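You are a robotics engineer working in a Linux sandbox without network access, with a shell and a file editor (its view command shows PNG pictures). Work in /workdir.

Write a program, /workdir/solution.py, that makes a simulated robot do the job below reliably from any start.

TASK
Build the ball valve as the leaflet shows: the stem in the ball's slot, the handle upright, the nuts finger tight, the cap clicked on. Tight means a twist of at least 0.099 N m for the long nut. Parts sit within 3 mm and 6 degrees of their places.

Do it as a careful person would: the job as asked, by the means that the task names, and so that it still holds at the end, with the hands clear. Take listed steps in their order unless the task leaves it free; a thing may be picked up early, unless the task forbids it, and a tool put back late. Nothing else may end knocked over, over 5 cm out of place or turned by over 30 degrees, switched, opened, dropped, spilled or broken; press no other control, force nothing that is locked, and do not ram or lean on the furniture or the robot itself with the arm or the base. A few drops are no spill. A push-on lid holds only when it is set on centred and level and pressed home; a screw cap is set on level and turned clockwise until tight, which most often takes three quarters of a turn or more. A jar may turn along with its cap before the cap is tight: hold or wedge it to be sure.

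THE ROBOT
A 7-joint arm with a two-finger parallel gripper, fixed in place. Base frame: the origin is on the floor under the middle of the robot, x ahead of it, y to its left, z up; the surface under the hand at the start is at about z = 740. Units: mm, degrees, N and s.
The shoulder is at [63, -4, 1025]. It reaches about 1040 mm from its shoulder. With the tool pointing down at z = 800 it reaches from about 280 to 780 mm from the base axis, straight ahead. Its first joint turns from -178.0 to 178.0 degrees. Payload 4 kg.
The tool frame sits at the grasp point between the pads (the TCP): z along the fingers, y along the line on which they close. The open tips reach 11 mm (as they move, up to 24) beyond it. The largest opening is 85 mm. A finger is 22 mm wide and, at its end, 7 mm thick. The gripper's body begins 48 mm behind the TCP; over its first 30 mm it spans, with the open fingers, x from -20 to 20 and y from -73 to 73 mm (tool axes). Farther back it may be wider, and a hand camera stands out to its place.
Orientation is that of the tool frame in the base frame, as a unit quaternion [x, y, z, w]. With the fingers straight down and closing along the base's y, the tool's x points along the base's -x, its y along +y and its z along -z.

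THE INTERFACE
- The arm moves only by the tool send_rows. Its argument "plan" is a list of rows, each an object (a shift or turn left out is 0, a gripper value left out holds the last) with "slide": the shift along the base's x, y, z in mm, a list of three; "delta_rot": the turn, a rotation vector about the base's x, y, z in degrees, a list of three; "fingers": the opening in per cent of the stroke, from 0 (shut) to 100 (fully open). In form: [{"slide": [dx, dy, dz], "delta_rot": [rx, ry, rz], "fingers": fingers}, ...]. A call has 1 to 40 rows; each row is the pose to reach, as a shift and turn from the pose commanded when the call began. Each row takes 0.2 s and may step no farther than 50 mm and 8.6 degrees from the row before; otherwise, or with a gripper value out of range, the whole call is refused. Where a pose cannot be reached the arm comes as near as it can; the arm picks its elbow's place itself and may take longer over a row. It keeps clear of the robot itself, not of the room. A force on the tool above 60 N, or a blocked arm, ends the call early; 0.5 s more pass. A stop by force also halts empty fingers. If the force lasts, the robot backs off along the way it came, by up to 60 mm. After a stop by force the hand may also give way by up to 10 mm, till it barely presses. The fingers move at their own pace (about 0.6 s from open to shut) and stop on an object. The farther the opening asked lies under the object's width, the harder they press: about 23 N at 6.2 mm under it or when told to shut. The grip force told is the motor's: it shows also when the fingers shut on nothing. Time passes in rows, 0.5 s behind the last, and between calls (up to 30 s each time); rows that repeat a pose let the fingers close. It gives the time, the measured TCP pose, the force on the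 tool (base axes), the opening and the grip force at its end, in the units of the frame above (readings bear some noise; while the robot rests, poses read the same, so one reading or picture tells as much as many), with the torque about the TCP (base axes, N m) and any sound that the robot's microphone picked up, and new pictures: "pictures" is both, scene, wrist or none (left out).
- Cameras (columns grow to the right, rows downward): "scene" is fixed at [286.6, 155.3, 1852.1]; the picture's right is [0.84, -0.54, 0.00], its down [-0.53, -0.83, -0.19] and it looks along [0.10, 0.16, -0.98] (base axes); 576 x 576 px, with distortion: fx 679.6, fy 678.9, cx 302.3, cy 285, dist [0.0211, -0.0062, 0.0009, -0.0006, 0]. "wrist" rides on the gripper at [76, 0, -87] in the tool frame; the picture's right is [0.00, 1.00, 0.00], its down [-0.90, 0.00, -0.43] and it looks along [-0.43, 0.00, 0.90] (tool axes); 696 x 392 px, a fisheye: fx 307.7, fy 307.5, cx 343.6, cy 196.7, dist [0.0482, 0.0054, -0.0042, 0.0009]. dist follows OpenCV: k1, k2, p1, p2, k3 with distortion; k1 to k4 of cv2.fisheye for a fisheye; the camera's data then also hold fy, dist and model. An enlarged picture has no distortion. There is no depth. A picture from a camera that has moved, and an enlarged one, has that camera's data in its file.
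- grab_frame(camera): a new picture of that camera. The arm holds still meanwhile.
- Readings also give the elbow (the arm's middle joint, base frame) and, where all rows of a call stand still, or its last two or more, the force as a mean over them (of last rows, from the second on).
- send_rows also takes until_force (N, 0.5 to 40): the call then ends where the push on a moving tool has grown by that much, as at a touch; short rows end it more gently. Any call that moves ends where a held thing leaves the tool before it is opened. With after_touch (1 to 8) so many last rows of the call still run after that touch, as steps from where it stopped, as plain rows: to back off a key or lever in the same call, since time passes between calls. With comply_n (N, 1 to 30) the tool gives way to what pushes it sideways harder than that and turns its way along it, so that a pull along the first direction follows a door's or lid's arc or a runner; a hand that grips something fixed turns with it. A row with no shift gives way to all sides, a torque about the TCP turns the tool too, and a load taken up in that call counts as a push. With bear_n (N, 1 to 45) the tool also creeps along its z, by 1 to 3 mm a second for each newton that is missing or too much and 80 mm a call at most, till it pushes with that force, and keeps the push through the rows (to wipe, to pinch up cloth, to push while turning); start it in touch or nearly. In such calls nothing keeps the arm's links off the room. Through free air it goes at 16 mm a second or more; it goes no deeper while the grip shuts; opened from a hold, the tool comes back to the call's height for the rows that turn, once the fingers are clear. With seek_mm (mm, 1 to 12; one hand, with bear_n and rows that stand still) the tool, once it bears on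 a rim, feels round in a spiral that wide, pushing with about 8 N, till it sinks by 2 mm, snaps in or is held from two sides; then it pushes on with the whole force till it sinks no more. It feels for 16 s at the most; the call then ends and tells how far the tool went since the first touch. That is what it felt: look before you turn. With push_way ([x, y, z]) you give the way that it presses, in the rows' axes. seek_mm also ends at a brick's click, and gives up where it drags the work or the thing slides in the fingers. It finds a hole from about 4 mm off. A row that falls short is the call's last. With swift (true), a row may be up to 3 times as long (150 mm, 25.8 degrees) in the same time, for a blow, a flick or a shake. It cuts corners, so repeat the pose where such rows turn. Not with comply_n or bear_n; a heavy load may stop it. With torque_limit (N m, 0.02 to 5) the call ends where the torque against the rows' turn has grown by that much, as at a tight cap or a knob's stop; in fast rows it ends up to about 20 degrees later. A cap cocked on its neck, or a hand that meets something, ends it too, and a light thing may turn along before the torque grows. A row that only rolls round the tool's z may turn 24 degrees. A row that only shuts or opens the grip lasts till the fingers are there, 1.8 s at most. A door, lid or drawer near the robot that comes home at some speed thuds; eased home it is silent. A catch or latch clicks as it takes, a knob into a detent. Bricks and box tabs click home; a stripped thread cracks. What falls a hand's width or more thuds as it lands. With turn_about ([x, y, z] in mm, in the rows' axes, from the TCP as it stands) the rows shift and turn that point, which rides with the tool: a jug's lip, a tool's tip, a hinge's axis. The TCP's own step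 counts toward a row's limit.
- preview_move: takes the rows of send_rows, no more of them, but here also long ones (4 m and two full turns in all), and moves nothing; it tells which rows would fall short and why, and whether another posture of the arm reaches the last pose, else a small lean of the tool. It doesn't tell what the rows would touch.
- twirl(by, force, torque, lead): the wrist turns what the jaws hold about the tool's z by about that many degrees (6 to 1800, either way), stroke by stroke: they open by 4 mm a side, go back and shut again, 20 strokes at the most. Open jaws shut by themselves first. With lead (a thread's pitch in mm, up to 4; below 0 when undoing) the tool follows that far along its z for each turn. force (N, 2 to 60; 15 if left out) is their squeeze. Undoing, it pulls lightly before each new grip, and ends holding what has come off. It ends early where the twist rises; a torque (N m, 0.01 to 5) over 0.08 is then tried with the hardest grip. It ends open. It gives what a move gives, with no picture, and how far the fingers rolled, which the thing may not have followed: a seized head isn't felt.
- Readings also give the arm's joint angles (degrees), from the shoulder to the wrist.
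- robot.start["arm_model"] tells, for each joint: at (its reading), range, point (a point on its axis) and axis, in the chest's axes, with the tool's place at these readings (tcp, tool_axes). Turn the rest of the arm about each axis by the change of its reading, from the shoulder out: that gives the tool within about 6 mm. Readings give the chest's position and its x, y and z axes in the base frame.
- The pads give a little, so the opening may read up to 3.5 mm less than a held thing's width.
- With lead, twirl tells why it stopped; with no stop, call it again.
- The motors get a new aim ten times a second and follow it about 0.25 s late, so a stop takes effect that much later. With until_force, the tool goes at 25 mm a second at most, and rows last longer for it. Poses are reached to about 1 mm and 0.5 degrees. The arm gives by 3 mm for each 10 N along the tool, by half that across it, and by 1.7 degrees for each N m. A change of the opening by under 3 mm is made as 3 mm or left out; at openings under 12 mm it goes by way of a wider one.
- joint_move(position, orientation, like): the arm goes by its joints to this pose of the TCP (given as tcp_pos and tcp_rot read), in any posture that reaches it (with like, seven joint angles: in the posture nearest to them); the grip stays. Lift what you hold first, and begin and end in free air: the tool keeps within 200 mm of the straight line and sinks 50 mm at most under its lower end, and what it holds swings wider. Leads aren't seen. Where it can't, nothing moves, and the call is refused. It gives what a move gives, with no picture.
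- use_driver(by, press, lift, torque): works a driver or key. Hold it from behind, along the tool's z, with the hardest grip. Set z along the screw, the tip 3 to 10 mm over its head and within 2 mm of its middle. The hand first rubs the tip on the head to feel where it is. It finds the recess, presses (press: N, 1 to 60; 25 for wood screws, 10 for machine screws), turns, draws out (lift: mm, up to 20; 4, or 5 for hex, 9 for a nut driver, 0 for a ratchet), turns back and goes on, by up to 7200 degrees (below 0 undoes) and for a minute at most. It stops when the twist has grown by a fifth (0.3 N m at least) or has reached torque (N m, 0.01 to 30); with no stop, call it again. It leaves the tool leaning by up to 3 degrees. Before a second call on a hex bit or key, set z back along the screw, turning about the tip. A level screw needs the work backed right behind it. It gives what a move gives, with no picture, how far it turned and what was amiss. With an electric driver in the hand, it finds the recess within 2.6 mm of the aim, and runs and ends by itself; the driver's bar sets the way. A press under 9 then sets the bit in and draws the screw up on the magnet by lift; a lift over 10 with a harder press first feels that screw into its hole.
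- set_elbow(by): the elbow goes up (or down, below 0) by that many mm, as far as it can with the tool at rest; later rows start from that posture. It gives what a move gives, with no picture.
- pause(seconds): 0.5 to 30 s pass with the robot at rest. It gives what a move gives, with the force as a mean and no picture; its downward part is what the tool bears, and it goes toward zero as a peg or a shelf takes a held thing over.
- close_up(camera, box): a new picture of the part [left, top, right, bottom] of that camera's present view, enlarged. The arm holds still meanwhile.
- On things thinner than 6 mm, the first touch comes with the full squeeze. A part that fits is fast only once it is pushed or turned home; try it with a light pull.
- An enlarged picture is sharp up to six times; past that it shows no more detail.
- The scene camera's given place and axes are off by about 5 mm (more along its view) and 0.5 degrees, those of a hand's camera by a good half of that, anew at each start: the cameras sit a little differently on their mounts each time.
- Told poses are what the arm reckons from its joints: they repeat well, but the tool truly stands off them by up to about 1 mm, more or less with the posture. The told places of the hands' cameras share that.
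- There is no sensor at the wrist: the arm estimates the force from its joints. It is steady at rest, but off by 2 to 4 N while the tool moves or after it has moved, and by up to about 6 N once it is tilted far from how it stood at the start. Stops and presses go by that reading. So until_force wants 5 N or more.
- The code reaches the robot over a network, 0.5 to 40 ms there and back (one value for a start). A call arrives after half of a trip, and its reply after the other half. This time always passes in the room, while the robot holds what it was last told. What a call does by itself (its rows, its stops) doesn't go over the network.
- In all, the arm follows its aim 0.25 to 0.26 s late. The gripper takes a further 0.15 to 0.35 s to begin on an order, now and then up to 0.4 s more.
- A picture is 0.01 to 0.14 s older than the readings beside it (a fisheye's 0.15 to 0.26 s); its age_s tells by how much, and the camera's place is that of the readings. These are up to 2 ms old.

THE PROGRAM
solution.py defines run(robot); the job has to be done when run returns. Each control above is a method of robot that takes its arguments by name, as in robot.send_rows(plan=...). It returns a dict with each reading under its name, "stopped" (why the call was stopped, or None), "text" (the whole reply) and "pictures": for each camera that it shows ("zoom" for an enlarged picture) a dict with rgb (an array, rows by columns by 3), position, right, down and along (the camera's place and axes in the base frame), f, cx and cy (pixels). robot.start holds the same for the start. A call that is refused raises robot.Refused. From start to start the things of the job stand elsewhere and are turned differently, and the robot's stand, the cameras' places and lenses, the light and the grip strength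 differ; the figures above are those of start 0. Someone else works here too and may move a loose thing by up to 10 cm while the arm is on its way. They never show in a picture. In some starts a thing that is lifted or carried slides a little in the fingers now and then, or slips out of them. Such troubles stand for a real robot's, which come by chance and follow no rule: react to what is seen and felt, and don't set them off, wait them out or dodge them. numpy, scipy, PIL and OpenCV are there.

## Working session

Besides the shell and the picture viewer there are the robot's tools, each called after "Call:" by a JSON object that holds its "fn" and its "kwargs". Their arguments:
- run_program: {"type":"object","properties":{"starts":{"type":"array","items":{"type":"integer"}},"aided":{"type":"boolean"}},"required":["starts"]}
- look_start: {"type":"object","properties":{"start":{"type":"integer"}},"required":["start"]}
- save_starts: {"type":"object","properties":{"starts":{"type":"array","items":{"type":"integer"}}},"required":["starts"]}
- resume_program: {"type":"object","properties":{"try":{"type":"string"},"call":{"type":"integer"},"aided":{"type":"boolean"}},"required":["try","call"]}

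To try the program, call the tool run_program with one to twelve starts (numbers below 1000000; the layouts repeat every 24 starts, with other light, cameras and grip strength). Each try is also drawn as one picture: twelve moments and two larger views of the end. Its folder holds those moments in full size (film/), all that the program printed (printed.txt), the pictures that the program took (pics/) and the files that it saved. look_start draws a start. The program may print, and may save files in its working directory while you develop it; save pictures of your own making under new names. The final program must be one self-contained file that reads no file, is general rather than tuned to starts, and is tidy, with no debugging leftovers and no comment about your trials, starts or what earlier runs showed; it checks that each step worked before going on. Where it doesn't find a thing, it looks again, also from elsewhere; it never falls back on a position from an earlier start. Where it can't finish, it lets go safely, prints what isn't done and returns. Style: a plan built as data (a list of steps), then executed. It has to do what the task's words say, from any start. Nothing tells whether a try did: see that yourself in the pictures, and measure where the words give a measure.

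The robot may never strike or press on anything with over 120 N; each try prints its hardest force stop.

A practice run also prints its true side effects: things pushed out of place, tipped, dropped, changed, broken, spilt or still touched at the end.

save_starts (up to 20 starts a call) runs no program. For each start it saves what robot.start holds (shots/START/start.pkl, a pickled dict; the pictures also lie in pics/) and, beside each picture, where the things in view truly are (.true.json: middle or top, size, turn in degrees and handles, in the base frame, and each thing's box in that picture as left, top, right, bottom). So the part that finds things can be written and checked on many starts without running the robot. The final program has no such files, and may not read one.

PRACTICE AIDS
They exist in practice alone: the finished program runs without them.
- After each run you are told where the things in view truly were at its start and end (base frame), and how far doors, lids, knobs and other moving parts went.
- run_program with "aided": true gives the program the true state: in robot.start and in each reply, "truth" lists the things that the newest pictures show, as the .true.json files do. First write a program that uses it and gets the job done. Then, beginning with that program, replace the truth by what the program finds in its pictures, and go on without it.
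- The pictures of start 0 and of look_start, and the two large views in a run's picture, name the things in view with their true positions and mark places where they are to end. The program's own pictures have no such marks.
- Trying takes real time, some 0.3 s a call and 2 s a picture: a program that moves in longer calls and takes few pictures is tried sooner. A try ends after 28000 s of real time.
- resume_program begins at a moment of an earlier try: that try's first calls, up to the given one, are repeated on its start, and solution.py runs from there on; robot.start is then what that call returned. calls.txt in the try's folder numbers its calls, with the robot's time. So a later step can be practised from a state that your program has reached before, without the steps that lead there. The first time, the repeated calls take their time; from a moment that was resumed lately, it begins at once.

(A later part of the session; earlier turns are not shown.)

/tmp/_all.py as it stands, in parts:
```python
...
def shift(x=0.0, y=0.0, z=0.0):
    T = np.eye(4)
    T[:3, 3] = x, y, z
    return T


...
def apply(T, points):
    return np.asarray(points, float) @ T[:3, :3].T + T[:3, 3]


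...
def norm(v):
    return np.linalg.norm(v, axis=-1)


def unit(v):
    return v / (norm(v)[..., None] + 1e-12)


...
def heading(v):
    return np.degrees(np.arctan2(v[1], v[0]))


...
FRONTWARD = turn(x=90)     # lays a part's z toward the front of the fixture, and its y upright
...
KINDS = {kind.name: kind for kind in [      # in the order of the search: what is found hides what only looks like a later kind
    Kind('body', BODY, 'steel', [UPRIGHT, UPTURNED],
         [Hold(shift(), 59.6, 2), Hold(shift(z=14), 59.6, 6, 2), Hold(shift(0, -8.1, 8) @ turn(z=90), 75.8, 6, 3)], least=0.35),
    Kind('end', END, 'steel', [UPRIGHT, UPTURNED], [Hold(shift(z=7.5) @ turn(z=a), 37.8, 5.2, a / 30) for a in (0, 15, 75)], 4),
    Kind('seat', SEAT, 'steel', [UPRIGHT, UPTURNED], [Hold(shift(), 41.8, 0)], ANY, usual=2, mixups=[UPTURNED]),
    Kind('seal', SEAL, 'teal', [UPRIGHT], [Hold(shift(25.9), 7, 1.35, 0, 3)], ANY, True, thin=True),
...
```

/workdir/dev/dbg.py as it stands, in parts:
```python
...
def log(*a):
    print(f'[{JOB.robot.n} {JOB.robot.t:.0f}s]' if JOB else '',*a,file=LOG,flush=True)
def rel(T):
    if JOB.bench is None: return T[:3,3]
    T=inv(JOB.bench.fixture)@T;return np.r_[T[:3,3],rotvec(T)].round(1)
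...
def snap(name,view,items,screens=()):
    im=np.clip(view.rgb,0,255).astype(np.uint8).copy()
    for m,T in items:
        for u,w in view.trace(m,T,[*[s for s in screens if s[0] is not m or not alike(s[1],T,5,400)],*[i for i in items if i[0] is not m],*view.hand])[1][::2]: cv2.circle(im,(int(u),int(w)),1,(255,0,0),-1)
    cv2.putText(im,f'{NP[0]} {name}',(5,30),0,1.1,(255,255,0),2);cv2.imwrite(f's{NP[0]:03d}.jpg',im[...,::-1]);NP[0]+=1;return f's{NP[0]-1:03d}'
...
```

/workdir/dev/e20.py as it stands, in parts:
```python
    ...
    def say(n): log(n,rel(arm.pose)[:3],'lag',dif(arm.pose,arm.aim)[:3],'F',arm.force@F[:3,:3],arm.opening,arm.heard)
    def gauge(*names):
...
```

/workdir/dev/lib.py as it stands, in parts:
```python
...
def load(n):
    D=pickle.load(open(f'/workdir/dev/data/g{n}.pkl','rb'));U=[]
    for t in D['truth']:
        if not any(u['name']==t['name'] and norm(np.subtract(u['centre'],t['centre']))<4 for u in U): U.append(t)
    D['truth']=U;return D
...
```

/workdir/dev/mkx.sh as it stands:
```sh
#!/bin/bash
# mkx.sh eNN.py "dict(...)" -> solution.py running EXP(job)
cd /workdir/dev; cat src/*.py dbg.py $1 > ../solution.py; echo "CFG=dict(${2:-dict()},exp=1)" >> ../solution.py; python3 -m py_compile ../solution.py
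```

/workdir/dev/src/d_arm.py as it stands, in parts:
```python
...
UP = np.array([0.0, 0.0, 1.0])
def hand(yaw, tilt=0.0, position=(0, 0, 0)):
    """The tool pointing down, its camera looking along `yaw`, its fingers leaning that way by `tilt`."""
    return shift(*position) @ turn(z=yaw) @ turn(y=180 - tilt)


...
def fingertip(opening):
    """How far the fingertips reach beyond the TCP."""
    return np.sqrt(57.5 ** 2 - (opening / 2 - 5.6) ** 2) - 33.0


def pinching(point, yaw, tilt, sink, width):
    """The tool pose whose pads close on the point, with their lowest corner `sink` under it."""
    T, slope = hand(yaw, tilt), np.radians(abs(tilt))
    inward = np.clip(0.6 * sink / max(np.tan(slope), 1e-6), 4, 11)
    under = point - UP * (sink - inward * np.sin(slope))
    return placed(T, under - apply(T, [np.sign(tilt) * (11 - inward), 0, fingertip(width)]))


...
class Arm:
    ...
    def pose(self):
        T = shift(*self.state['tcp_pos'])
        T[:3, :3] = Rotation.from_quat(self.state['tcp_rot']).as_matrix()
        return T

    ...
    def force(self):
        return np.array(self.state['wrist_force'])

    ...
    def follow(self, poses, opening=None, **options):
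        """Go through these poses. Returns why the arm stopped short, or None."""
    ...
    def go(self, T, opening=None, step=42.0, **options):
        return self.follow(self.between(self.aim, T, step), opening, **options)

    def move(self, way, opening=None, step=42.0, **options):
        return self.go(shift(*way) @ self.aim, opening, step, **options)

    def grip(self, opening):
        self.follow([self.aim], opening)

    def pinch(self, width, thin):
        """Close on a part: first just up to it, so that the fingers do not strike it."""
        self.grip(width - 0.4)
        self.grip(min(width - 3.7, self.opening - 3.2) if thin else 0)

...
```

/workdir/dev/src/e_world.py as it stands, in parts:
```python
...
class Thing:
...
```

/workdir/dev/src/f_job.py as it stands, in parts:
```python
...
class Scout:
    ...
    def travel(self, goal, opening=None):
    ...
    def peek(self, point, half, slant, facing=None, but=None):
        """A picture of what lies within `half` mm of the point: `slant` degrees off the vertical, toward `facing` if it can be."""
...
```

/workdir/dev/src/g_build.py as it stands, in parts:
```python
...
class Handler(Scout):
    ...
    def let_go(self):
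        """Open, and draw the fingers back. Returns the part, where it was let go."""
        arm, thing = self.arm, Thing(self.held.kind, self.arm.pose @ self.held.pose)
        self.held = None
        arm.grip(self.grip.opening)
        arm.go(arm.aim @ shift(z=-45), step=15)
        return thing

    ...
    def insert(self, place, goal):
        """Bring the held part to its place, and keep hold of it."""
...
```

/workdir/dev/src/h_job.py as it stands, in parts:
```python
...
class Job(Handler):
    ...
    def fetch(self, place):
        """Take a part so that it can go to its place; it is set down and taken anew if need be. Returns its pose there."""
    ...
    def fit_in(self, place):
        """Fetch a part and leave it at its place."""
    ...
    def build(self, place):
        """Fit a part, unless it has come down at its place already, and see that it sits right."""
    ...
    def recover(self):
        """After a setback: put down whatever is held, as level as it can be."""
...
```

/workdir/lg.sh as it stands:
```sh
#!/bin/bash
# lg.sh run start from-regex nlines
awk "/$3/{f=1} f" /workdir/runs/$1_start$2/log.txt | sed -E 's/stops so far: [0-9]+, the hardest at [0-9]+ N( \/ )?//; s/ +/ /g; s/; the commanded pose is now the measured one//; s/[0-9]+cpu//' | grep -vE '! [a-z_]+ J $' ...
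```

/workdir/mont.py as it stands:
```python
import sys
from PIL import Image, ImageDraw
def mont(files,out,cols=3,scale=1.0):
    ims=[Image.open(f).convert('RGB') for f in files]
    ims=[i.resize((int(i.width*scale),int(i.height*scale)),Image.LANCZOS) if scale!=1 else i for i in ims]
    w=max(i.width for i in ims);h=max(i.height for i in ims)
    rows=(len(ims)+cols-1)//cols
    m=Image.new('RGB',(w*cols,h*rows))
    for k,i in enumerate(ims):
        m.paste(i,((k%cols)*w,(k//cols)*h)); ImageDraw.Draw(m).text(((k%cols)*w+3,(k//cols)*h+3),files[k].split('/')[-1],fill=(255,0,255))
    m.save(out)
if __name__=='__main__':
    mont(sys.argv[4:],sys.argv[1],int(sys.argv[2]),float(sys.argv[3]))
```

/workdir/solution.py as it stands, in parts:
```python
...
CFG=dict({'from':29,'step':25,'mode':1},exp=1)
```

View /tmp/a.png

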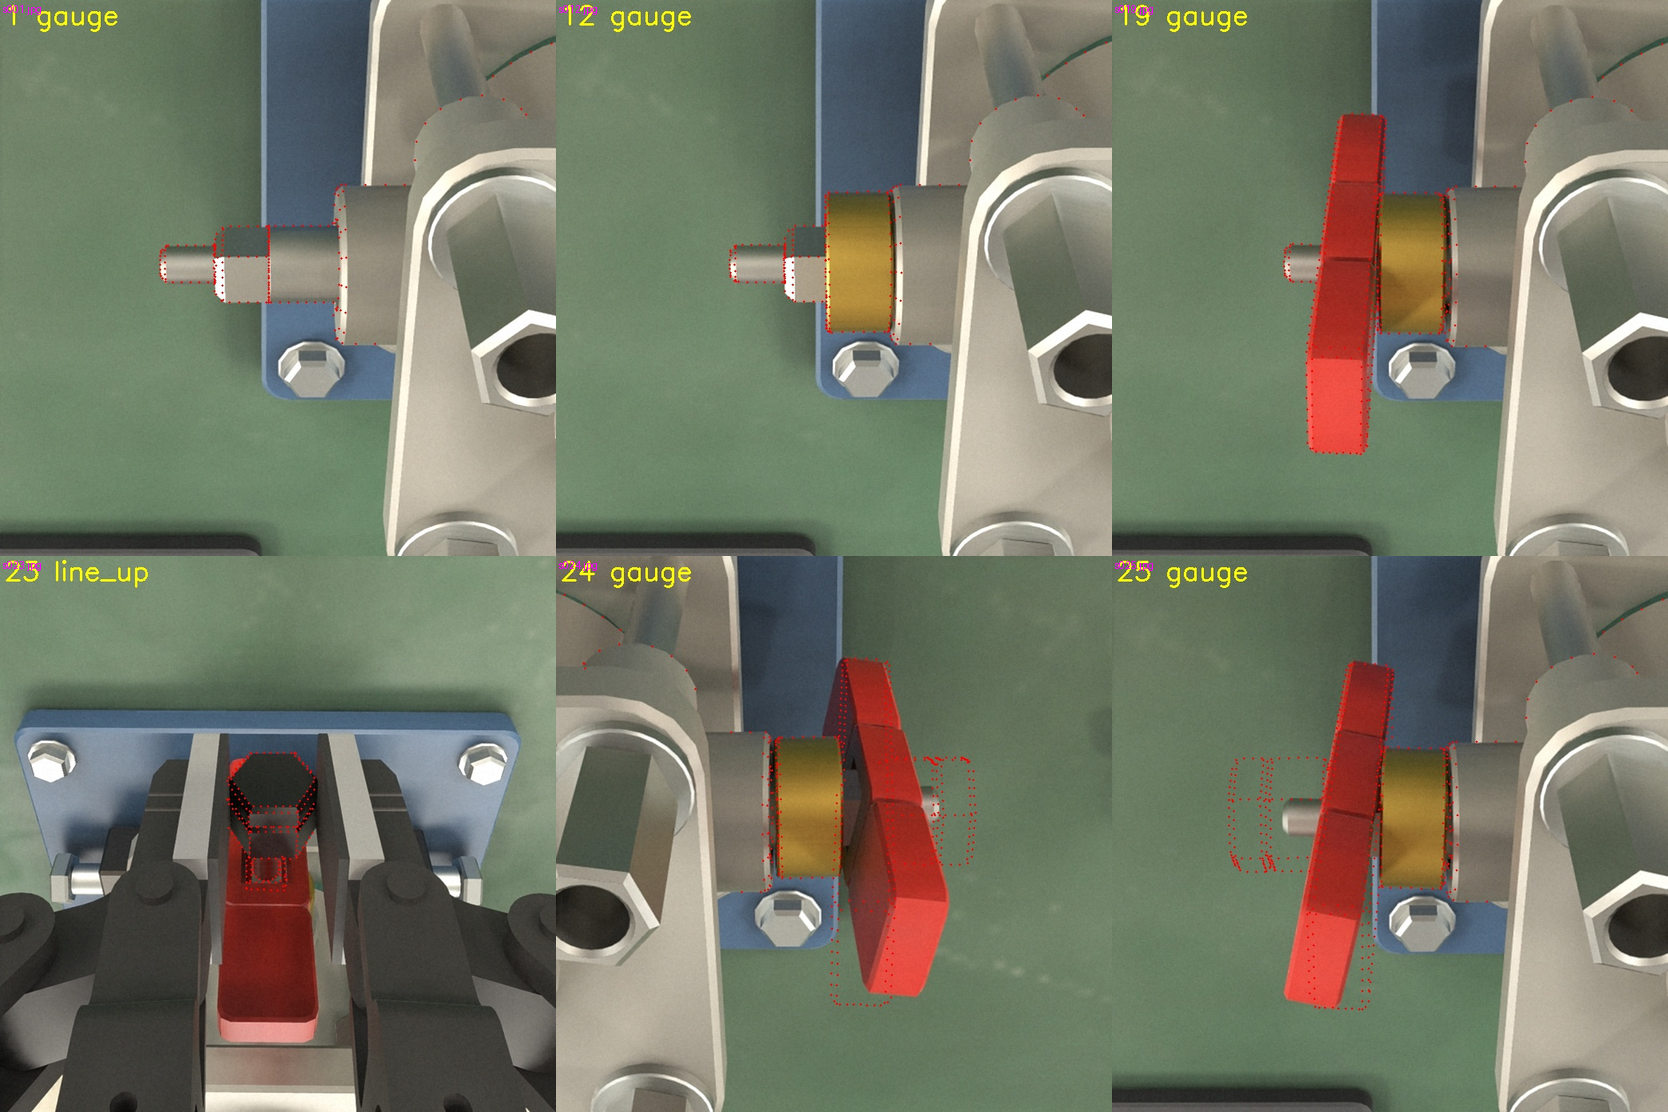

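```bash
cd /workdir/dev; cat >> e20.py <<'EOF'
    if mode==2:
        v=job.peek(apply(F,[0,0,85]),30,0);log(snap('bore',v,[]))
        p=P['cap']._replace(force=0,goal=shift(0,-78,62.5)@FRONTWARD,past=0,stops=(8,));goal=job.fetch(p);arm.heard='';job.insert(p,goal);say('in')
        for i in range(34):
            arm.follow([shift(*Y*.5)@arm.aim]*3);log('  ',rel(arm.pose@job.held.pose)[:3],(arm.force@F[:3,:3]).round(1),arm.heard)
            if arm.force@Y<-16: break
        arm.move(Y*((arm.pose-arm.aim)[:3,3]@Y));say('eased')
        job.let_go();b.built.append(Thing(KINDS['cap'],F@P['cap'].goal));gauge('stem','cap')
        T=F@hand(90,0,np.array([0,-79.35-11,56.5+fingertip(0)]))
        job.travel(shift(*-Y*10)@T,0);arm.go(shift(*Y*3)@T,step=2,until_force=6);say('touch')
        for f in (6,12,20,30,38):
            arm.follow([arm.aim]*10,bear_n=f,push_way=Y.tolist());say(f'bear {f}');arm.aim=arm.pose
        arm.go(shift(*-Y*10)@T,step=5);gauge('stem','cap')
        v=job.peek(apply(F,[0,0,85]),30,0);log(snap('bore',v,[]))
EOF
./mkx.sh e20.py "{'from':29,'step':25,'mode':2}"
```

```text
(no output)
```

Call:
{"fn": "resume_program", "kwargs": {"try": "029_start58", "call": 1043, "aided": true}}

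```text
start 58: the program ran to its end; ended at 2654 s after 110 calls; force stops 0; side effects: none; picture: runs/031_start58/film.png
truly, at the start (base frame, mm): body seal middle [353.0, 602.0, 755.0], turned -45.0 degrees; body seal middle [294.0, 655.0, 755.0], turned -46.0 degrees; ball seat middle [231.0, 707.0, 746.0], turned -53.0 degrees; ball seat middle [227.0, 560.0, 745.0], turned -57.0 degrees; slotted ball middle [275.0, 364.0, 756.0], turned -72.0 degrees; centre body middle [294.0, 491.0, 763.0], turned -127.0 degrees; upper valve end middle [88.0, 606.0, 755.0], turned -51.0 degrees; stud washer middle [578.0, 319.0, 747.0], turned -30.0 degrees; stud washer middle [617.0, 296.0, 747.0], turned -47.0 degrees; stud washer middle [656.0, 251.0, 747.0], turned -65.0 degrees; stud washer middle [700.0, 262.0, 755.0], turned -45.0 degrees; valve stem middle [472.0, 250.0, 752.0], turned -45.0 degrees; gland ring middle [512.0, 216.0, 757.0], turned -45.0 degrees; wing handle middle [549.0, 180.0, 781.0], turned -45.0 degrees; long nut middle [440.0, 123.0, 746.0], turned -100.0 degrees; long nut middle [331.0, 320.0, 746.0], turned 62.0 degrees
truly, at the end (base frame, mm): ball seat middle [435.0, 435.0, 786.0], turned -45.0 degrees; ball seat middle [436.0, 436.0, 820.0], turned -91.0 degrees; slotted ball middle [436.0, 436.0, 803.0], turned -45.0 degrees; centre body middle [432.0, 432.0, 804.0], turned -45.0 degrees; upper valve end middle [435.0, 435.0, 836.0], turned -45.0 degrees; stud washer middle [435.0, 476.0, 838.0], turned 48.0 degrees; stud washer middle [434.0, 394.0, 838.0], turned 75.0 degrees; stud washer middle [394.0, 435.0, 838.0], turned 2.0 degrees; stud washer middle [476.0, 435.0, 838.0], turned 56.0 degrees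; valve stem middle [404.0, 404.0, 802.0], turned -44.0 degrees; gland ring middle [512.0, 216.0, 757.0], turned -45.0 degrees; wing handle middle [549.0, 180.0, 781.0], turned -45.0 degrees; long nut middle [435.0, 476.0, 851.0], turned -60.0 degrees; long nut middle [435.0, 394.0, 851.0], turned 6.0 degrees; long nut middle [476.0, 435.0, 851.0], turned 141.0 degrees; long nut middle [394.0, 435.0, 851.0], turned -60.0 degrees
```

```bash
cd /workdir; ./lg.sh 031 58 "." 70 150
```

```text
[1046 2490s] s000
[1050 2495s] spot cap [0.63, 0.1]  s001
[1053 2499s] measure cap 0.58 [ 297.2 -108.7 14. 90. 4.4 4.3] fits [0.79, 0.79, 0.79, 0.78, 0.78, 0.78, 0.79, 0.56, 0.72]  s002
[1053 2499s] plan_fit None 
[1053 2499s] plan_fit w18.5 s6 o28.5 pick yaw -45 tilt 0 roll 135 -> [ 0. -78. 62.5] yaw 0 tilt -0 roll 175 
[1053 2499s] plan_aside w14.9 s5 o24.9 pick yaw 96 tilt 0 roll -56 -> [ 50. -150. 8.] yaw 45 tilt 0 roll -134 
[1063 2512s] pick g28.8 0.68 moved [ 0.2 0.1 0. -0. -0. -0. ] op 14.8 carry [-0.22 0. -0.84] s003
[1065 2518s] guarded end off [-0.4 0.2 1.7] F [ 0.57 -0.43 4.9 ] part [ 49.5 -149.9 8.2]
[1070 2523s] spot cap [0.53]  s004
[1073 2526s] measure cap 0.45 [ 49.1 -150.7 8. 84.9 -35.5 -35.6] fits [0.78, 0.78, 0.78, 0.77, 0.57, 0.78, 0.77, 0.62, 0.77]  s005
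[1073 2526s] plan_fit w18.5 s6 o28.5 pick yaw -45 tilt 0 roll 135 -> [ 0. -78. 62.5] yaw 0 tilt -0 roll 175 
[1085 2547s] pick g33.9 0.81 moved [-0.2 -0.3 -0. -0. 0. 0. ] op 18.4 carry [ 0.04 0. -0.89] s006
[1088 2551s] line_up firm 0.77 [-0. 0.1 0. 0. -0. 0. ] slid 0.78 [-0.6 0.2 0.7 0.1 0.3 -0.1] onto 0.71 [ 0.7 -1. -0. 0. ] op 18.4 s007
[1090 2553s] guarded end off [-0.5 -0.2 0.1] F [ 0.85 -0.99 0.2 ] part [ 0.1 -79.1 62.6]
[1090 2553s] in [ 0.4 -84.4 80.1] lag [-0.5 -0.2 0.1] F [ 0.85 -0.99 0.2 ] 18.4 
[1091 2554s] [ 0.6 -78.3 62.4] [ 0.6 -0.6 0.6] 
[1092 2555s] [ 0.7 -78.2 62.5] [ 0.4 -0.4 0.6] 
[1093 2556s] [ 0.6 -77.6 62.8] [ 0.4 -0.3 0.8] 
[1094 2558s] [ 0.6 -77.6 62.8] [ 0.3 -0.1 0.8] 
[1095 2559s] [ 0.2 -75.8 62.7] [ 0.4 -1. 0.4] 
[1096 2560s] [ 0.2 -75.7 62.8] [ 0.1 -1. 0.3] 
[1097 2561s] [ 0.6 -75.3 62.5] [ 0.5 -1.2 0.3] 
[1098 2562s] [ 0.7 -75.2 62.6] [ 0.4 -1. 0.1] 
[1099 2563s] [ 0.2 -73.9 62.5] [ 0.6 -1.2 -0. ] 
[1100 2564s] [ 0.2 -73.9 62.3] [ 0.8 -1.2 0.1] 
[1101 2565s] [ 0.7 -72.9 62.6] [ 0.3 -1.1 0.3] 
[1102 2566s] [ 0.7 -72.9 62.7] [ 0.4 -1.3 0.4] 
[1103 2568s] [ 0.2 -72.2 62.5] [ 1.1 -2.3 0.7] 
[1104 2569s] [ 0.5 -72. 62.3] [ 0.5 -3.9 0.9] 
[1105 2570s] [ 0.5 -72. 62.3] [ 0.6 -3.7 0.4] 
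[1106 2571s] [ 0.4 -71.7 62.1] [ 0.5 -6.3 1.3] 
[1107 2572s] [ 0.5 -71.6 62.1] [ 0.6 -6.3 1.5] 
[1108 2573s] [ 0.4 -71.5 62.5] [ 0.6 -6.4 0.9] 
[1109 2574s] [ 0.6 -71.4 62.2] [ 0.4 -8.3 1.9] 
[1110 2575s] [ 0.6 -71.4 62.1] [ 0.4 -8.5 1.7] 
[1111 2577s] ! send_rows heard: snap J 
[1111 2577s] [ 0.7 -70.4 62.2] [ 1.4 -9.5 2.9] snap
[1112 2578s] [ 0.7 -70.4 62.2] [ 1.4 -9.3 2.9] snap
[1113 2579s] [ 0.6 -70.3 62.2] [ 1.3 -10.8 3.3] snap
[1114 2580s] [ 0.7 -70.3 62.2] [ 1.4 -10.8 3.3] snap
[1115 2581s] [ 0.8 -70.2 62.2] [ 1. -12.1 3.5] snap
[1116 2582s] [ 0.8 -70.2 62.2] [ 0.8 -12.2 3.4] snap
[1117 2583s] [ 0.7 -70.2 62.1] [ 1.6 -14.1 4.1] snap
[1118 2584s] [ 0.7 -70.2 62.1] [ 1.5 -14.1 4.3] snap
[1119 2586s] [ 0.7 -70.2 62. ] [ 1.5 -15.5 4.6] snap
[1120 2587s] [ 0.7 -70.2 61.9] [ 1.2 -15.6 4.7] snap
[1121 2588s] [ 0.7 -70. 61.7] [ 2. -17.7 5.7] snap
[1122 2588s] eased [ 0.9 -75.4 79.3] lag [-0.1 -0.4 -0.7] F [ 1.05 -6.29 -0.21] 18.4 snap
[1128 2601s] GAUGE body 0.1 t0 (0.82) stem -43.1 t90 (0.80) cap -70.6 t90 (0.82) s008
[1132 2609s] GAUGE body -0.2 t0 (0.82) stem -42.9 t91 (0.81) cap -70.4 t89 (0.79) s009
[1134 2615s] touch [ 0. -88.4 80.8] lag [ 0. -1. 0.1] F [ 0.49 -2.62 0.9 ] 0.0 snap
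[1135 2618s] bear 6 [ -0.1 -88.2 80.5] lag [-0.1 -0.8 -0.2] F [ 0.42 -5.52 1.89] 0.0 snap
[1136 2620s] bear 12 [ -0.1 -87.9 80.3] lag [ 0. 0.3 -0.2] F [ 0.34 -11.11 4.09] 0.0 snap
[1137 2623s] bear 20 [ -0.1 -87.5 80.1] lag [ 0. 0.4 -0.2] F [ 0.83 -19.81 6.58] 0.0 snap
[1138 2625s] bear 30 [ -0.1 -87.2 79.9] lag [ 0. 0.3 -0.2] F [ 0.39 -30.13 9.77] 0.0 snap
[1139 2628s] bear 38 [ 0.4 -86.7 79.9] lag [0.5 0.5 0. ] F [ -2.37 -35.58 11.27] 0.0 snap
[1145 2640s] GAUGE body 0.1 t0 (0.81) stem -43.6 t93 (0.77) cap -70.9 t92 (0.80) s010
[1149 2648s] GAUGE body -0.3 t0 (0.80) stem -43.4 t90 (0.80) cap -70.8 t91 (0.77) s011
[1153 2654s] s012
```

```bash
cd /workdir/runs; for r in 030 031; do stat -c '%y %n' ${r}_start58/{solution.py,start.pkl,s000.jpg,log.txt,film.png} | cut -c12-19,36-; done; cd 031_start58; python3 ../../mont.py /tmp/a.png 2 1 s000.jpg s012.jpg s009.jpg s011.jpg
```

```text
08:51:49 030_start58/solution.py
09:31:52 030_start58/start.pkl
09:31:55 030_start58/s000.jpg
09:38:31 030_start58/log.txt
00:00:00 030_start58/film.png
12:29:33 031_start58/solution.py
13:02:47 031_start58/start.pkl
13:02:51 031_start58/s000.jpg
13:08:29 031_start58/log.txt
00:00:00 031_start58/film.png
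```

View /tmp/a.png

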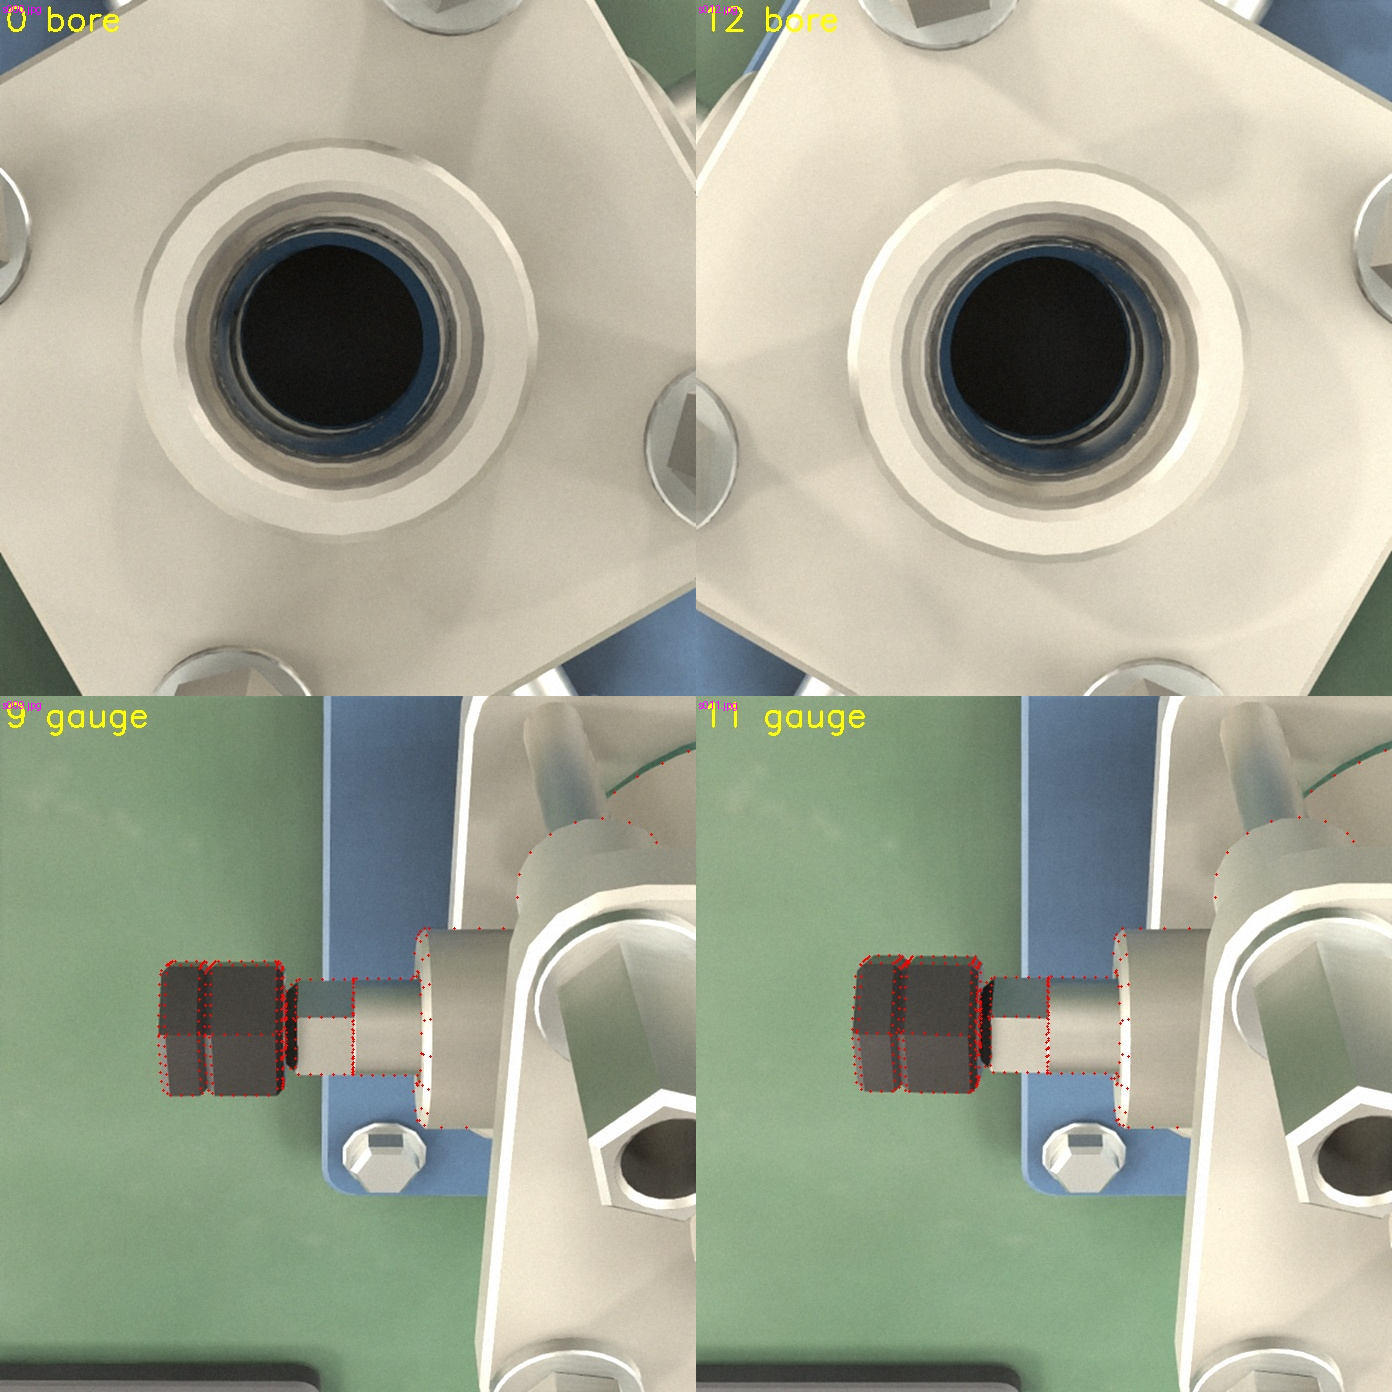

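View /workdir/runs/029_start58/film.png

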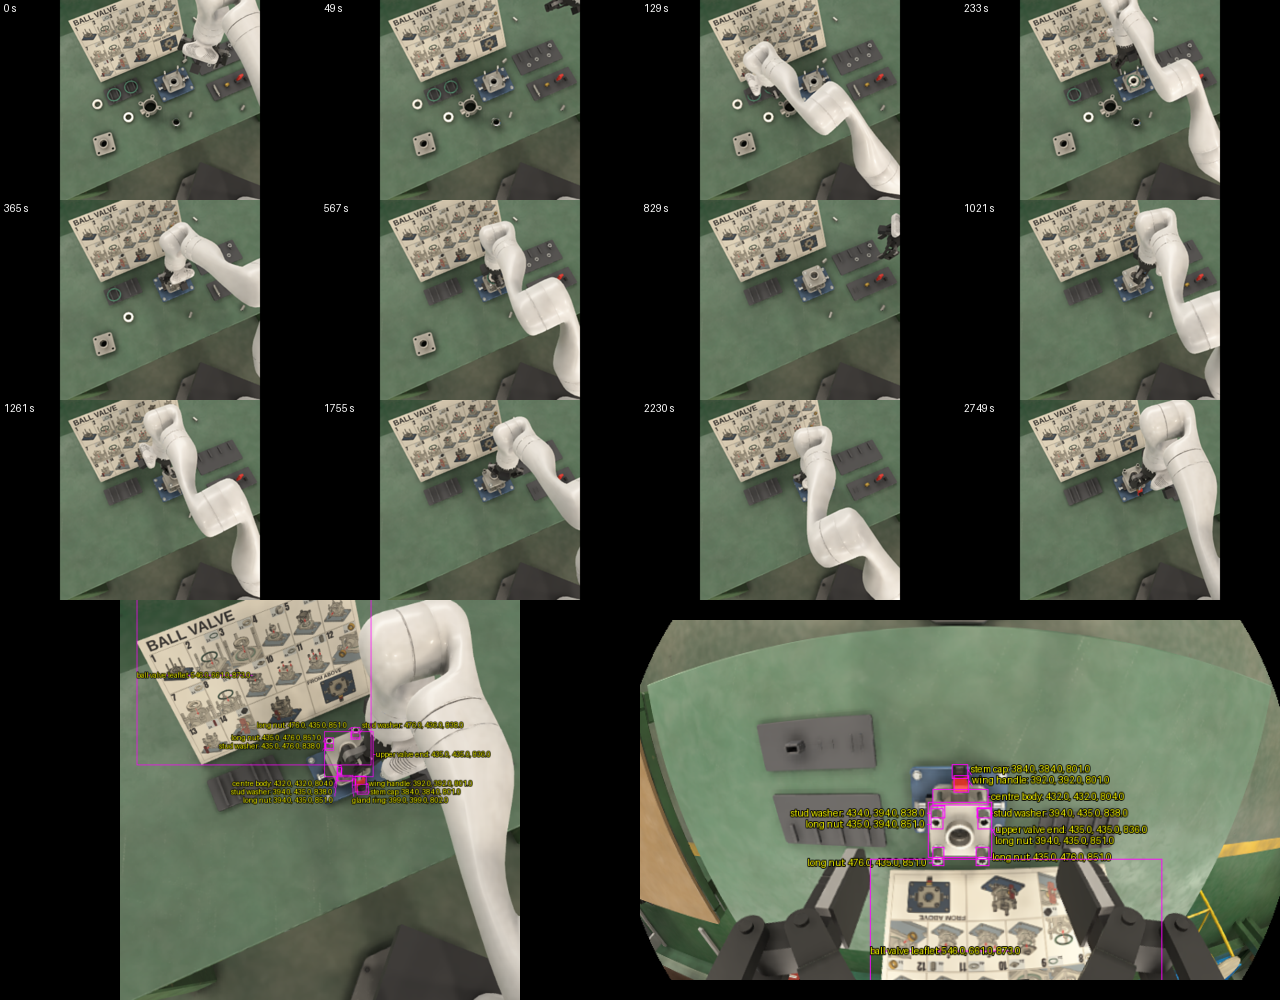

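```bash
cd /workdir; ls -d runs/00* | head -20; find runs/00[1-4]* -name "*.png" -not -path "*/film/*" | head -30
```

```text
runs/003_start4
runs/004_start4
runs/005_start4
runs/006_start13
runs/007_start13
runs/008_start0
runs/008_start14
runs/009_start0
runs/009_start14
runs/003_start4/pics/004_zoom.png
runs/003_start4/pics/008_zoom.png
runs/003_start4/pics/000_scene.png
runs/003_start4/pics/005_zoom.png
runs/003_start4/pics/007_zoom.png
runs/003_start4/pics/000_wrist.png
runs/003_start4/pics/001_zoom.png
runs/003_start4/pics/006_zoom.png
runs/003_start4/pics/003_zoom.png
runs/003_start4/pics/002_zoom.png
runs/003_start4/film.png
runs/004_start4/pics/001_scene.png
runs/004_start4/pics/007_wrist.png
runs/004_start4/pics/004_zoom.png
runs/004_start4/pics/008_zoom.png
runs/004_start4/pics/000_scene.png
runs/004_start4/pics/007_scene.png
runs/004_start4/pics/005_wrist.png
runs/004_start4/pics/005_scene.png
runs/004_start4/pics/001_wrist.png
runs/004_start4/pics/003_scene.png
runs/004_start4/pics/000_wrist.png
runs/004_start4/pics/003_wrist.png
runs/004_start4/pics/006_zoom.png
runs/004_start4/pics/002_zoom.png
runs/004_start4/film.png
```

```bash
cd /workdir; python3 mont.py /tmp/a.png 4 0.5 runs/003_start4/pics/00[1-8]_zoom.png runs/004_start4/pics/00[2468]_zoom.png
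```

```text
(no output)
```

View /tmp/a.png

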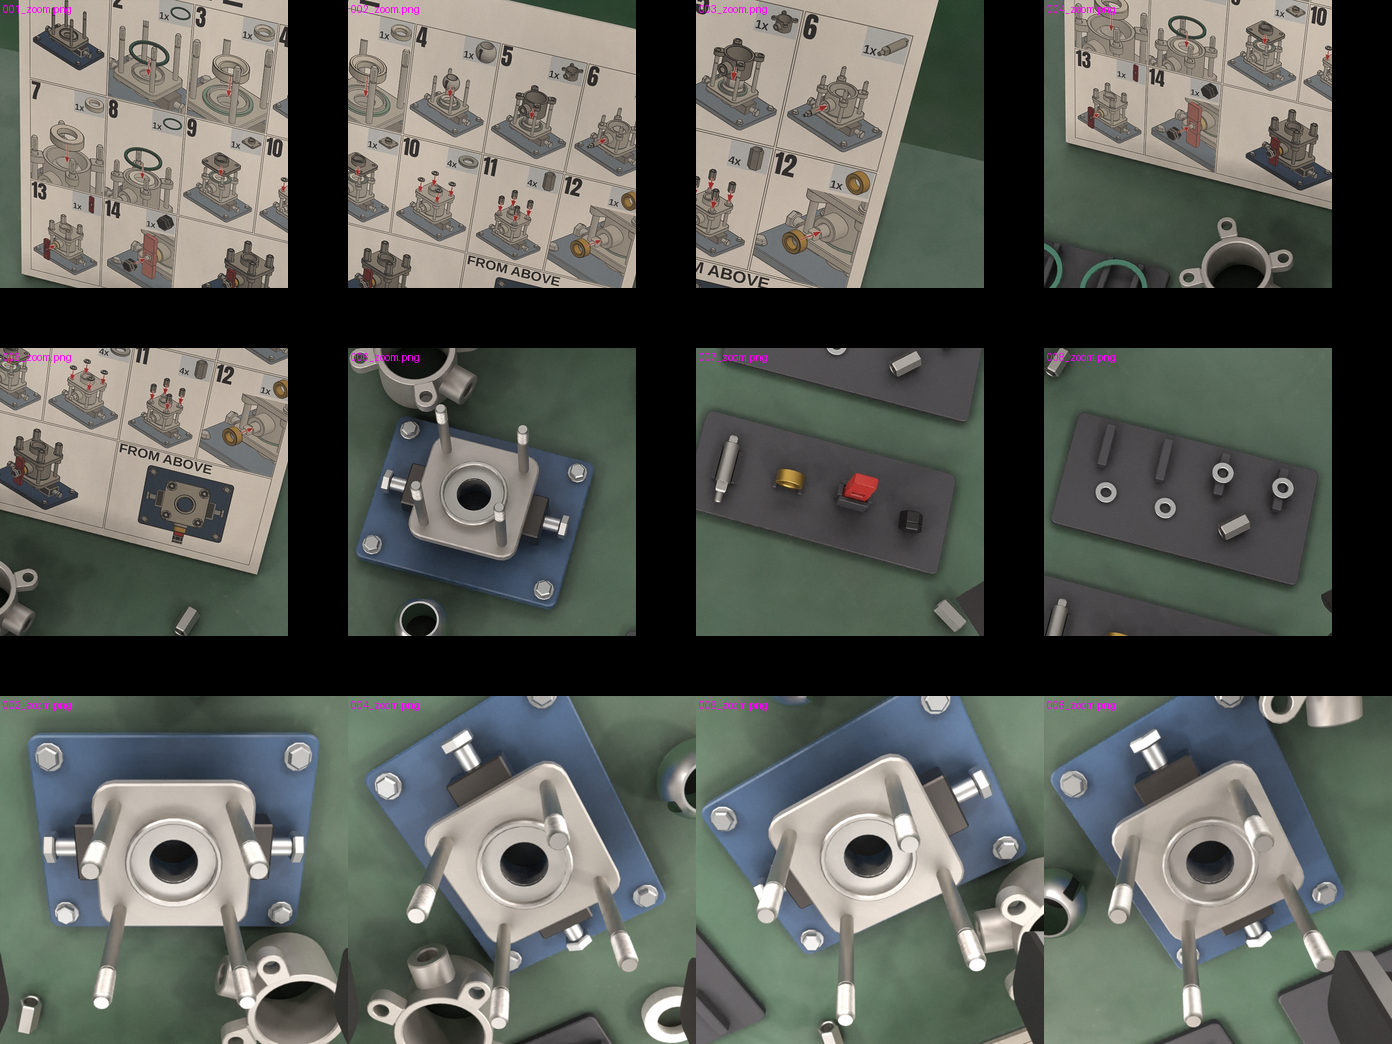

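```bash
cd /workdir/dev; cat > t25.py <<'EOF'
from lib import *
import sys
for run in sys.argv[1:]:
    fs=sorted(glob.glob(f'/workdir/runs/{run}/k*.pkl'));D=[pickle.load(open(f,'rb')) for f in fs];F=D[-1]['state']['bench'][0]
    pts=[];
    for d in D[::-1]:
        w=[t['centre'] for t in d['truth'] or [] if t['name']=='stud washer' and norm((t['centre']-F[:3,3])[:2])<45 and t['centre'][2]>830]
        if len(w)==4: pts=w;break
    o=np.mean(pts,0) if len(pts) else F[:3,3]+0;o[2]=740
    print(run,'origin by washers' if len(pts) else 'origin by camera',((o-F[:3,3])@F[:3,:3]).round(1),'yaw',round(heading(F[:3,0])));last={}
    for f,d in zip(fs,D):
        out=''
        for t in d['truth'] or []:
            p=((t['centre']-o)@F[:3,:3]).round(1)
            if t['name'] in('slotted ball','ball seat','centre body','upper valve end','valve stem') and norm(p[:2])<(50 if 'stem' in t['name'] else 8) and 40<p[2]<99:
                n=t['name'].split()[-1]+('2' if t['name']=='ball seat' and p[2]>60 else '')
                if n=='body': p[1]+=4.3
                if n not in last or norm(last[n]-p)>.1: out+=f' {n}{p.round(1).tolist()}';last[n]=p
        if out and 'inspect' in f: print('  ',d.get('kind'),out)
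        elif out: print('   .',out)
EOF
python3 t25.py 029_start{58,61,63,65,66,48,51} | cut -c1-150 | head -120
```

```text
029_start58 origin by washers [0.7 0.7 0.3] yaw -45
   .  seat[-0.3, 0.7, 56.0]
   seat  seat[-0.3, 0.7, 46.0]
   .  ball[0.4, -0.1, 78.0]
   ball  seat[0.4, -0.0, 46.0] ball[0.4, 1.4, 63.0]
   body  body[0.4, 0.0, 64.0]
   stem  stem[1.0, -44.6, 62.0]
   .  seat2[0.4, -0.1, 94.0]
   seat  seat2[0.4, -0.1, 80.0]
   seal  body[-0.3, -0.7, 64.0] stem[0.3, -45.3, 62.0]
   end  body[0.4, 0.0, 64.0] end[0.4, -0.1, 96.0]
   ring  stem[1.0, -46.0, 62.0]
   ring  stem[1.0, -43.2, 62.0]
   handle  stem[0.3, -43.9, 62.0]
   cap  seat2[-0.3, 0.6, 80.0]
029_start61 origin by washers [-0.5  0.3  0.6] yaw -90
   .  seat[-0.5, -0.0, 56.0]
   seat  seat[-0.5, 1.0, 46.0]
   .  ball[-0.5, 1.0, 75.0]
   ball  ball[-0.5, 1.0, 63.0]
   body  body[0.5, -0.7, 64.0]
   stem  body[0.5, 0.3, 64.0] stem[-0.4, -45.0, 62.0]
   .  seat2[0.5, -0.0, 95.0]
   seat  seat2[-0.5, 1.0, 80.0]
   seal  seat2[-0.5, 2.0, 80.0] ball[-0.5, 2.0, 63.0] stem[0.6, -45.0, 62.0]
   end  seat2[0.5, 1.0, 80.0] ball[-0.5, 1.0, 63.0] end[-0.5, 1.0, 96.0] stem[0.6, -44.0, 62.0]
   nut  stem[0.6, -45.0, 62.0]
   ring  stem[0.6, -43.0, 62.0]
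   cap  seat2[-0.5, 1.0, 80.0] ball[-0.5, 2.0, 63.0]
029_start63 origin by washers [ 1.  -0.9 -0.5] yaw -45
   .  seat[-0.4, -0.3, 56.0]
   seat  seat[0.3, 0.4, 46.0]
   .  ball[0.2, 0.4, 77.0]
   ball  ball[0.2, 0.4, 63.0]
   body  body[0.2, 0.4, 64.0]
   stem  stem[0.3, -44.9, 62.0]
   .  seat2[-0.5, 1.1, 94.0]
   seat  seat2[0.2, 0.4, 80.0]
   end  end[0.2, 0.4, 96.0]
   ring  ball[1.0, 1.1, 63.0] stem[-0.4, -44.2, 62.0]
029_start65 origin by washers [-15.    6.5   0.3] yaw -90
029_start66 origin by washers [ 0.8  0.8 -0. ] yaw -135
   .  seat[0.5, -1.0, 56.0]
   seat  seat[0.5, 0.5, 46.0]
   .  ball[-1.0, 0.4, 76.0]
   ball  seat[-0.2, -0.2, 46.0] ball[-1.0, 0.4, 63.0]
   body  body[0.5, 0.5, 64.0]
   stem  body[-0.3, -0.2, 64.0] stem[-0.2, -45.5, 61.9]
   .  seat2[1.1, -0.3, 95.0]
   seat  seat2[0.4, 0.4, 80.0]
   end  end[-1.0, 0.4, 96.0]
029_start48 origin by washers [-0.7  1.   0.4] yaw -45
   .  seat[0.2, 0.1, 56.0]
   seat  seat[0.2, 0.1, 46.0]
   .  ball[0.2, 0.1, 77.0]
   ball  ball[-0.5, 0.8, 63.0]
   body  body[0.2, 0.1, 64.0]
   stem  stem[0.2, -43.8, 61.9]
   .  seat2[0.9, -0.7, 95.0]
   seat  seat2[0.2, 0.1, 80.0]
   seal  seat2[0.2, 1.5, 80.0] body[0.9, -0.6, 64.0] stem[0.2, -45.2, 61.9]
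   end  seat2[0.2, 0.1, 80.0] body[0.2, 0.1, 64.0] end[0.2, 0.0, 96.0] stem[-0.6, -44.5, 61.9]
   washer  stem[0.2, -45.2, 61.9]
029_start51 origin by washers [-0.9 -0.2 -0.3] yaw -45
   .  seat[-0.3, -0.3, 54.0]
   seat  seat[0.4, 0.4, 46.0]
   .  ball[-0.3, -0.2, 77.0]
   ball  ball[-0.3, 1.2, 63.0]
   body  body[0.4, 0.5, 64.0]
   stem  stem[0.3, -43.4, 62.1]
   .  seat2[-0.3, -0.2, 96.0]
   seat  seat2[0.4, 0.5, 80.0]
   seal  seat2[-0.3, 1.2, 80.0]
   end  end[-0.3, 1.2, 96.0]
```

```bash
cd /workdir/dev; cat >> e20.py <<'EOF'
    X=F[:3,0]
    def base():
        job.build(P['ring'])
        job.fit_in(P['handle']);job.lost=None;b.built.append(Thing(KINDS['handle'],F@P['handle'].goal))
    def pull():
        T=F@pinching(np.array([0,-69.5,62.0]),90,10,3.5,5.8);T=shift(*Y*(-65.6-rel(T@shift(11,0,fingertip(5.8)))[1]))@T
        log('corner',rel(T@shift(11,0,fingertip(5.8)))[:3],rel(T@shift(-11,0,fingertip(5.8)))[:3])
        job.travel(shift(*-Y*14)@T,14);arm.go(T,step=3,until_force=6);say('at pin')
        arm.pinch(5.8,False);say('pinched')
        p0=arm.pose;arm.aim=p0
        arm.move(-Y*2.8);say('pulled');log('by',(arm.pose-p0)[:3,3]@Y)
        arm.grip(14);arm.move(-Y*14);gauge('stem','ring','handle')
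    def shove(S,way,top=21):
        if S:
            for i in range(8):
                miss=S+arm.force@way
                if miss<1.5: break
                arm.move(way*min(miss/3,3));say('side')
        for i in range(14):
            arm.follow([shift(*Y*1.2)@arm.aim]*2);log('  ',rel(arm.pose@job.held.pose)[:3],(arm.force@F[:3,:3]).round(1),arm.heard)
            if arm.force@Y<-top or arm.heard: break
    if mode==3:
        base();goal=job.fetch(P['cap']);arm.heard='';job.insert(P['cap']._replace(force=0,goal=P['cap'].goal),shift(z=.8)@goal);say('in');e=arm.aim
        shove(0,X,17);arm.go(e);say('eased');job.let_go();b.built.append(Thing(KINDS['cap'],F@P['cap'].goal));gauge('ring','handle','cap')
        T=F@hand(90,0,np.array([0,-79.35-11,56.5+fingertip(0)]))
        for up in (0,.35):
            job.travel(shift(*-Y*10)@T,0);arm.go(shift(*Y*3)@T,step=2,until_force=6);say('touch')
            for f in (20,30,38,45):
                arm.follow([arm.aim]*10,bear_n=f,push_way=unit(Y+UP*up).tolist());say(f'bear {f}');arm.aim=arm.pose
            arm.go(shift(*-Y*10)@T,step=5);gauge('ring','handle','cap')
            if arm.heard: break
    if mode==4:
        base();gauge('stem','ring','handle')
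        for S,way in CFG['loads']:
            way={'x':X,'z':-UP}[way];pull()
            p=P['cap']._replace(force=0,goal=shift(0,-76,62.3)@FRONTWARD,past=0,stops=(12,));goal=job.fetch(p);arm.heard='';job.insert(p,goal);say('in');e=arm.aim
            shove(S,way,19)
            if arm.heard:
                arm.go(shift(*Y*4)@e);say('neutral');job.let_go();b.built.append(Thing(KINDS['cap'],F@P['cap'].goal));gauge('ring','handle','cap');break
            arm.go(shift(*Y*3)@e);arm.go(shift(*-Y*14)@e,step=4);job.recover();gauge('stem','ring','handle')
EOF
./mkx.sh e20.py "{'from':29,'step':25,'mode':4,'loads':[(7,'x'),(13,'x'),(19,'x')]}"
```

```text
(no output)
```

Call:
{"fn": "resume_program", "kwargs": {"try": "029_start58", "call": 1043, "aided": true}}

```text
start 58: the program crashed; ended at 2650 s after 97 calls; force stops 0; side effects: none; picture: runs/032_start58/film.png
truly, at the start (base frame, mm): body seal middle [353.0, 602.0, 755.0], turned -45.0 degrees; body seal middle [294.0, 655.0, 755.0], turned -46.0 degrees; ball seat middle [231.0, 707.0, 746.0], turned -53.0 degrees; ball seat middle [227.0, 560.0, 745.0], turned -57.0 degrees; slotted ball middle [275.0, 364.0, 756.0], turned -72.0 degrees; centre body middle [294.0, 491.0, 763.0], turned -127.0 degrees; upper valve end middle [88.0, 606.0, 755.0], turned -51.0 degrees; stud washer middle [578.0, 319.0, 747.0], turned -30.0 degrees; stud washer middle [617.0, 296.0, 747.0], turned -47.0 degrees; stud washer middle [656.0, 251.0, 747.0], turned -65.0 degrees; stud washer middle [700.0, 262.0, 755.0], turned -45.0 degrees; valve stem middle [472.0, 250.0, 752.0], turned -45.0 degrees; gland ring middle [512.0, 216.0, 757.0], turned -45.0 degrees; wing handle middle [549.0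, 180.0, 781.0], turned -45.0 degrees; long nut middle [440.0, 123.0, 746.0], turned -100.0 degrees; long nut middle [331.0, 320.0, 746.0], turned 62.0 degrees
truly, at the end (base frame, mm): body seal middle [435.0, 436.0, 779.0], turned -48.0 degrees; ball seat middle [435.0, 435.0, 820.0], turned -91.0 degrees; slotted ball middle [435.0, 436.0, 803.0], turned -44.0 degrees; centre body middle [432.0, 432.0, 804.0], turned -45.0 degrees; upper valve end middle [435.0, 435.0, 836.0], turned -45.0 degrees; stud washer middle [435.0, 476.0, 838.0], turned 48.0 degrees; stud washer middle [434.0, 394.0, 838.0], turned 75.0 degrees; stud washer middle [394.0, 435.0, 838.0], turned 2.0 degrees; stud washer middle [476.0, 435.0, 838.0], turned 56.0 degrees; valve stem middle [404.0, 404.0, 802.0], turned -45.0 degrees; gland ring middle [398.0, 398.0, 802.0], turned 136.0 degrees; wing handle middle [391.0, 391.0, 801.0], turned 137.0 degrees; long nut middle [435.0, 476.0, 851.0], turned -60.0 degrees; long nut middle [435.0, 394.0, 851.0], turned 6.0 degrees; long nut middle [476.0, 435.0, 851.0], turned 140.0 degrees; long nut middle [394.0, 435.0, 851.0], turned -60.0 degrees
Traceback (most recent call last):
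  File "solution.py", line 1773, in run
    if 'exp' in cfg: return EXP(job)
                            ~~~^^^^^
  File "solution.py", line 1857, in EXP
    way={'x':X,'z':-UP}[way];pull()
                             ~~~~^^
  File "solution.py", line 1830, in pull
    job.travel(shift(*-Y*14)@T,14);arm.go(T,step=3,until_force=6);say('at pin')
    ~~~~~~~~~~^^^^^^^^^^^^^^^^^^^^
  File "solution.py", line 1009, in travel
    raise Setback('the arm did not get there')
<run_path>.Setback: the arm did not get there
```

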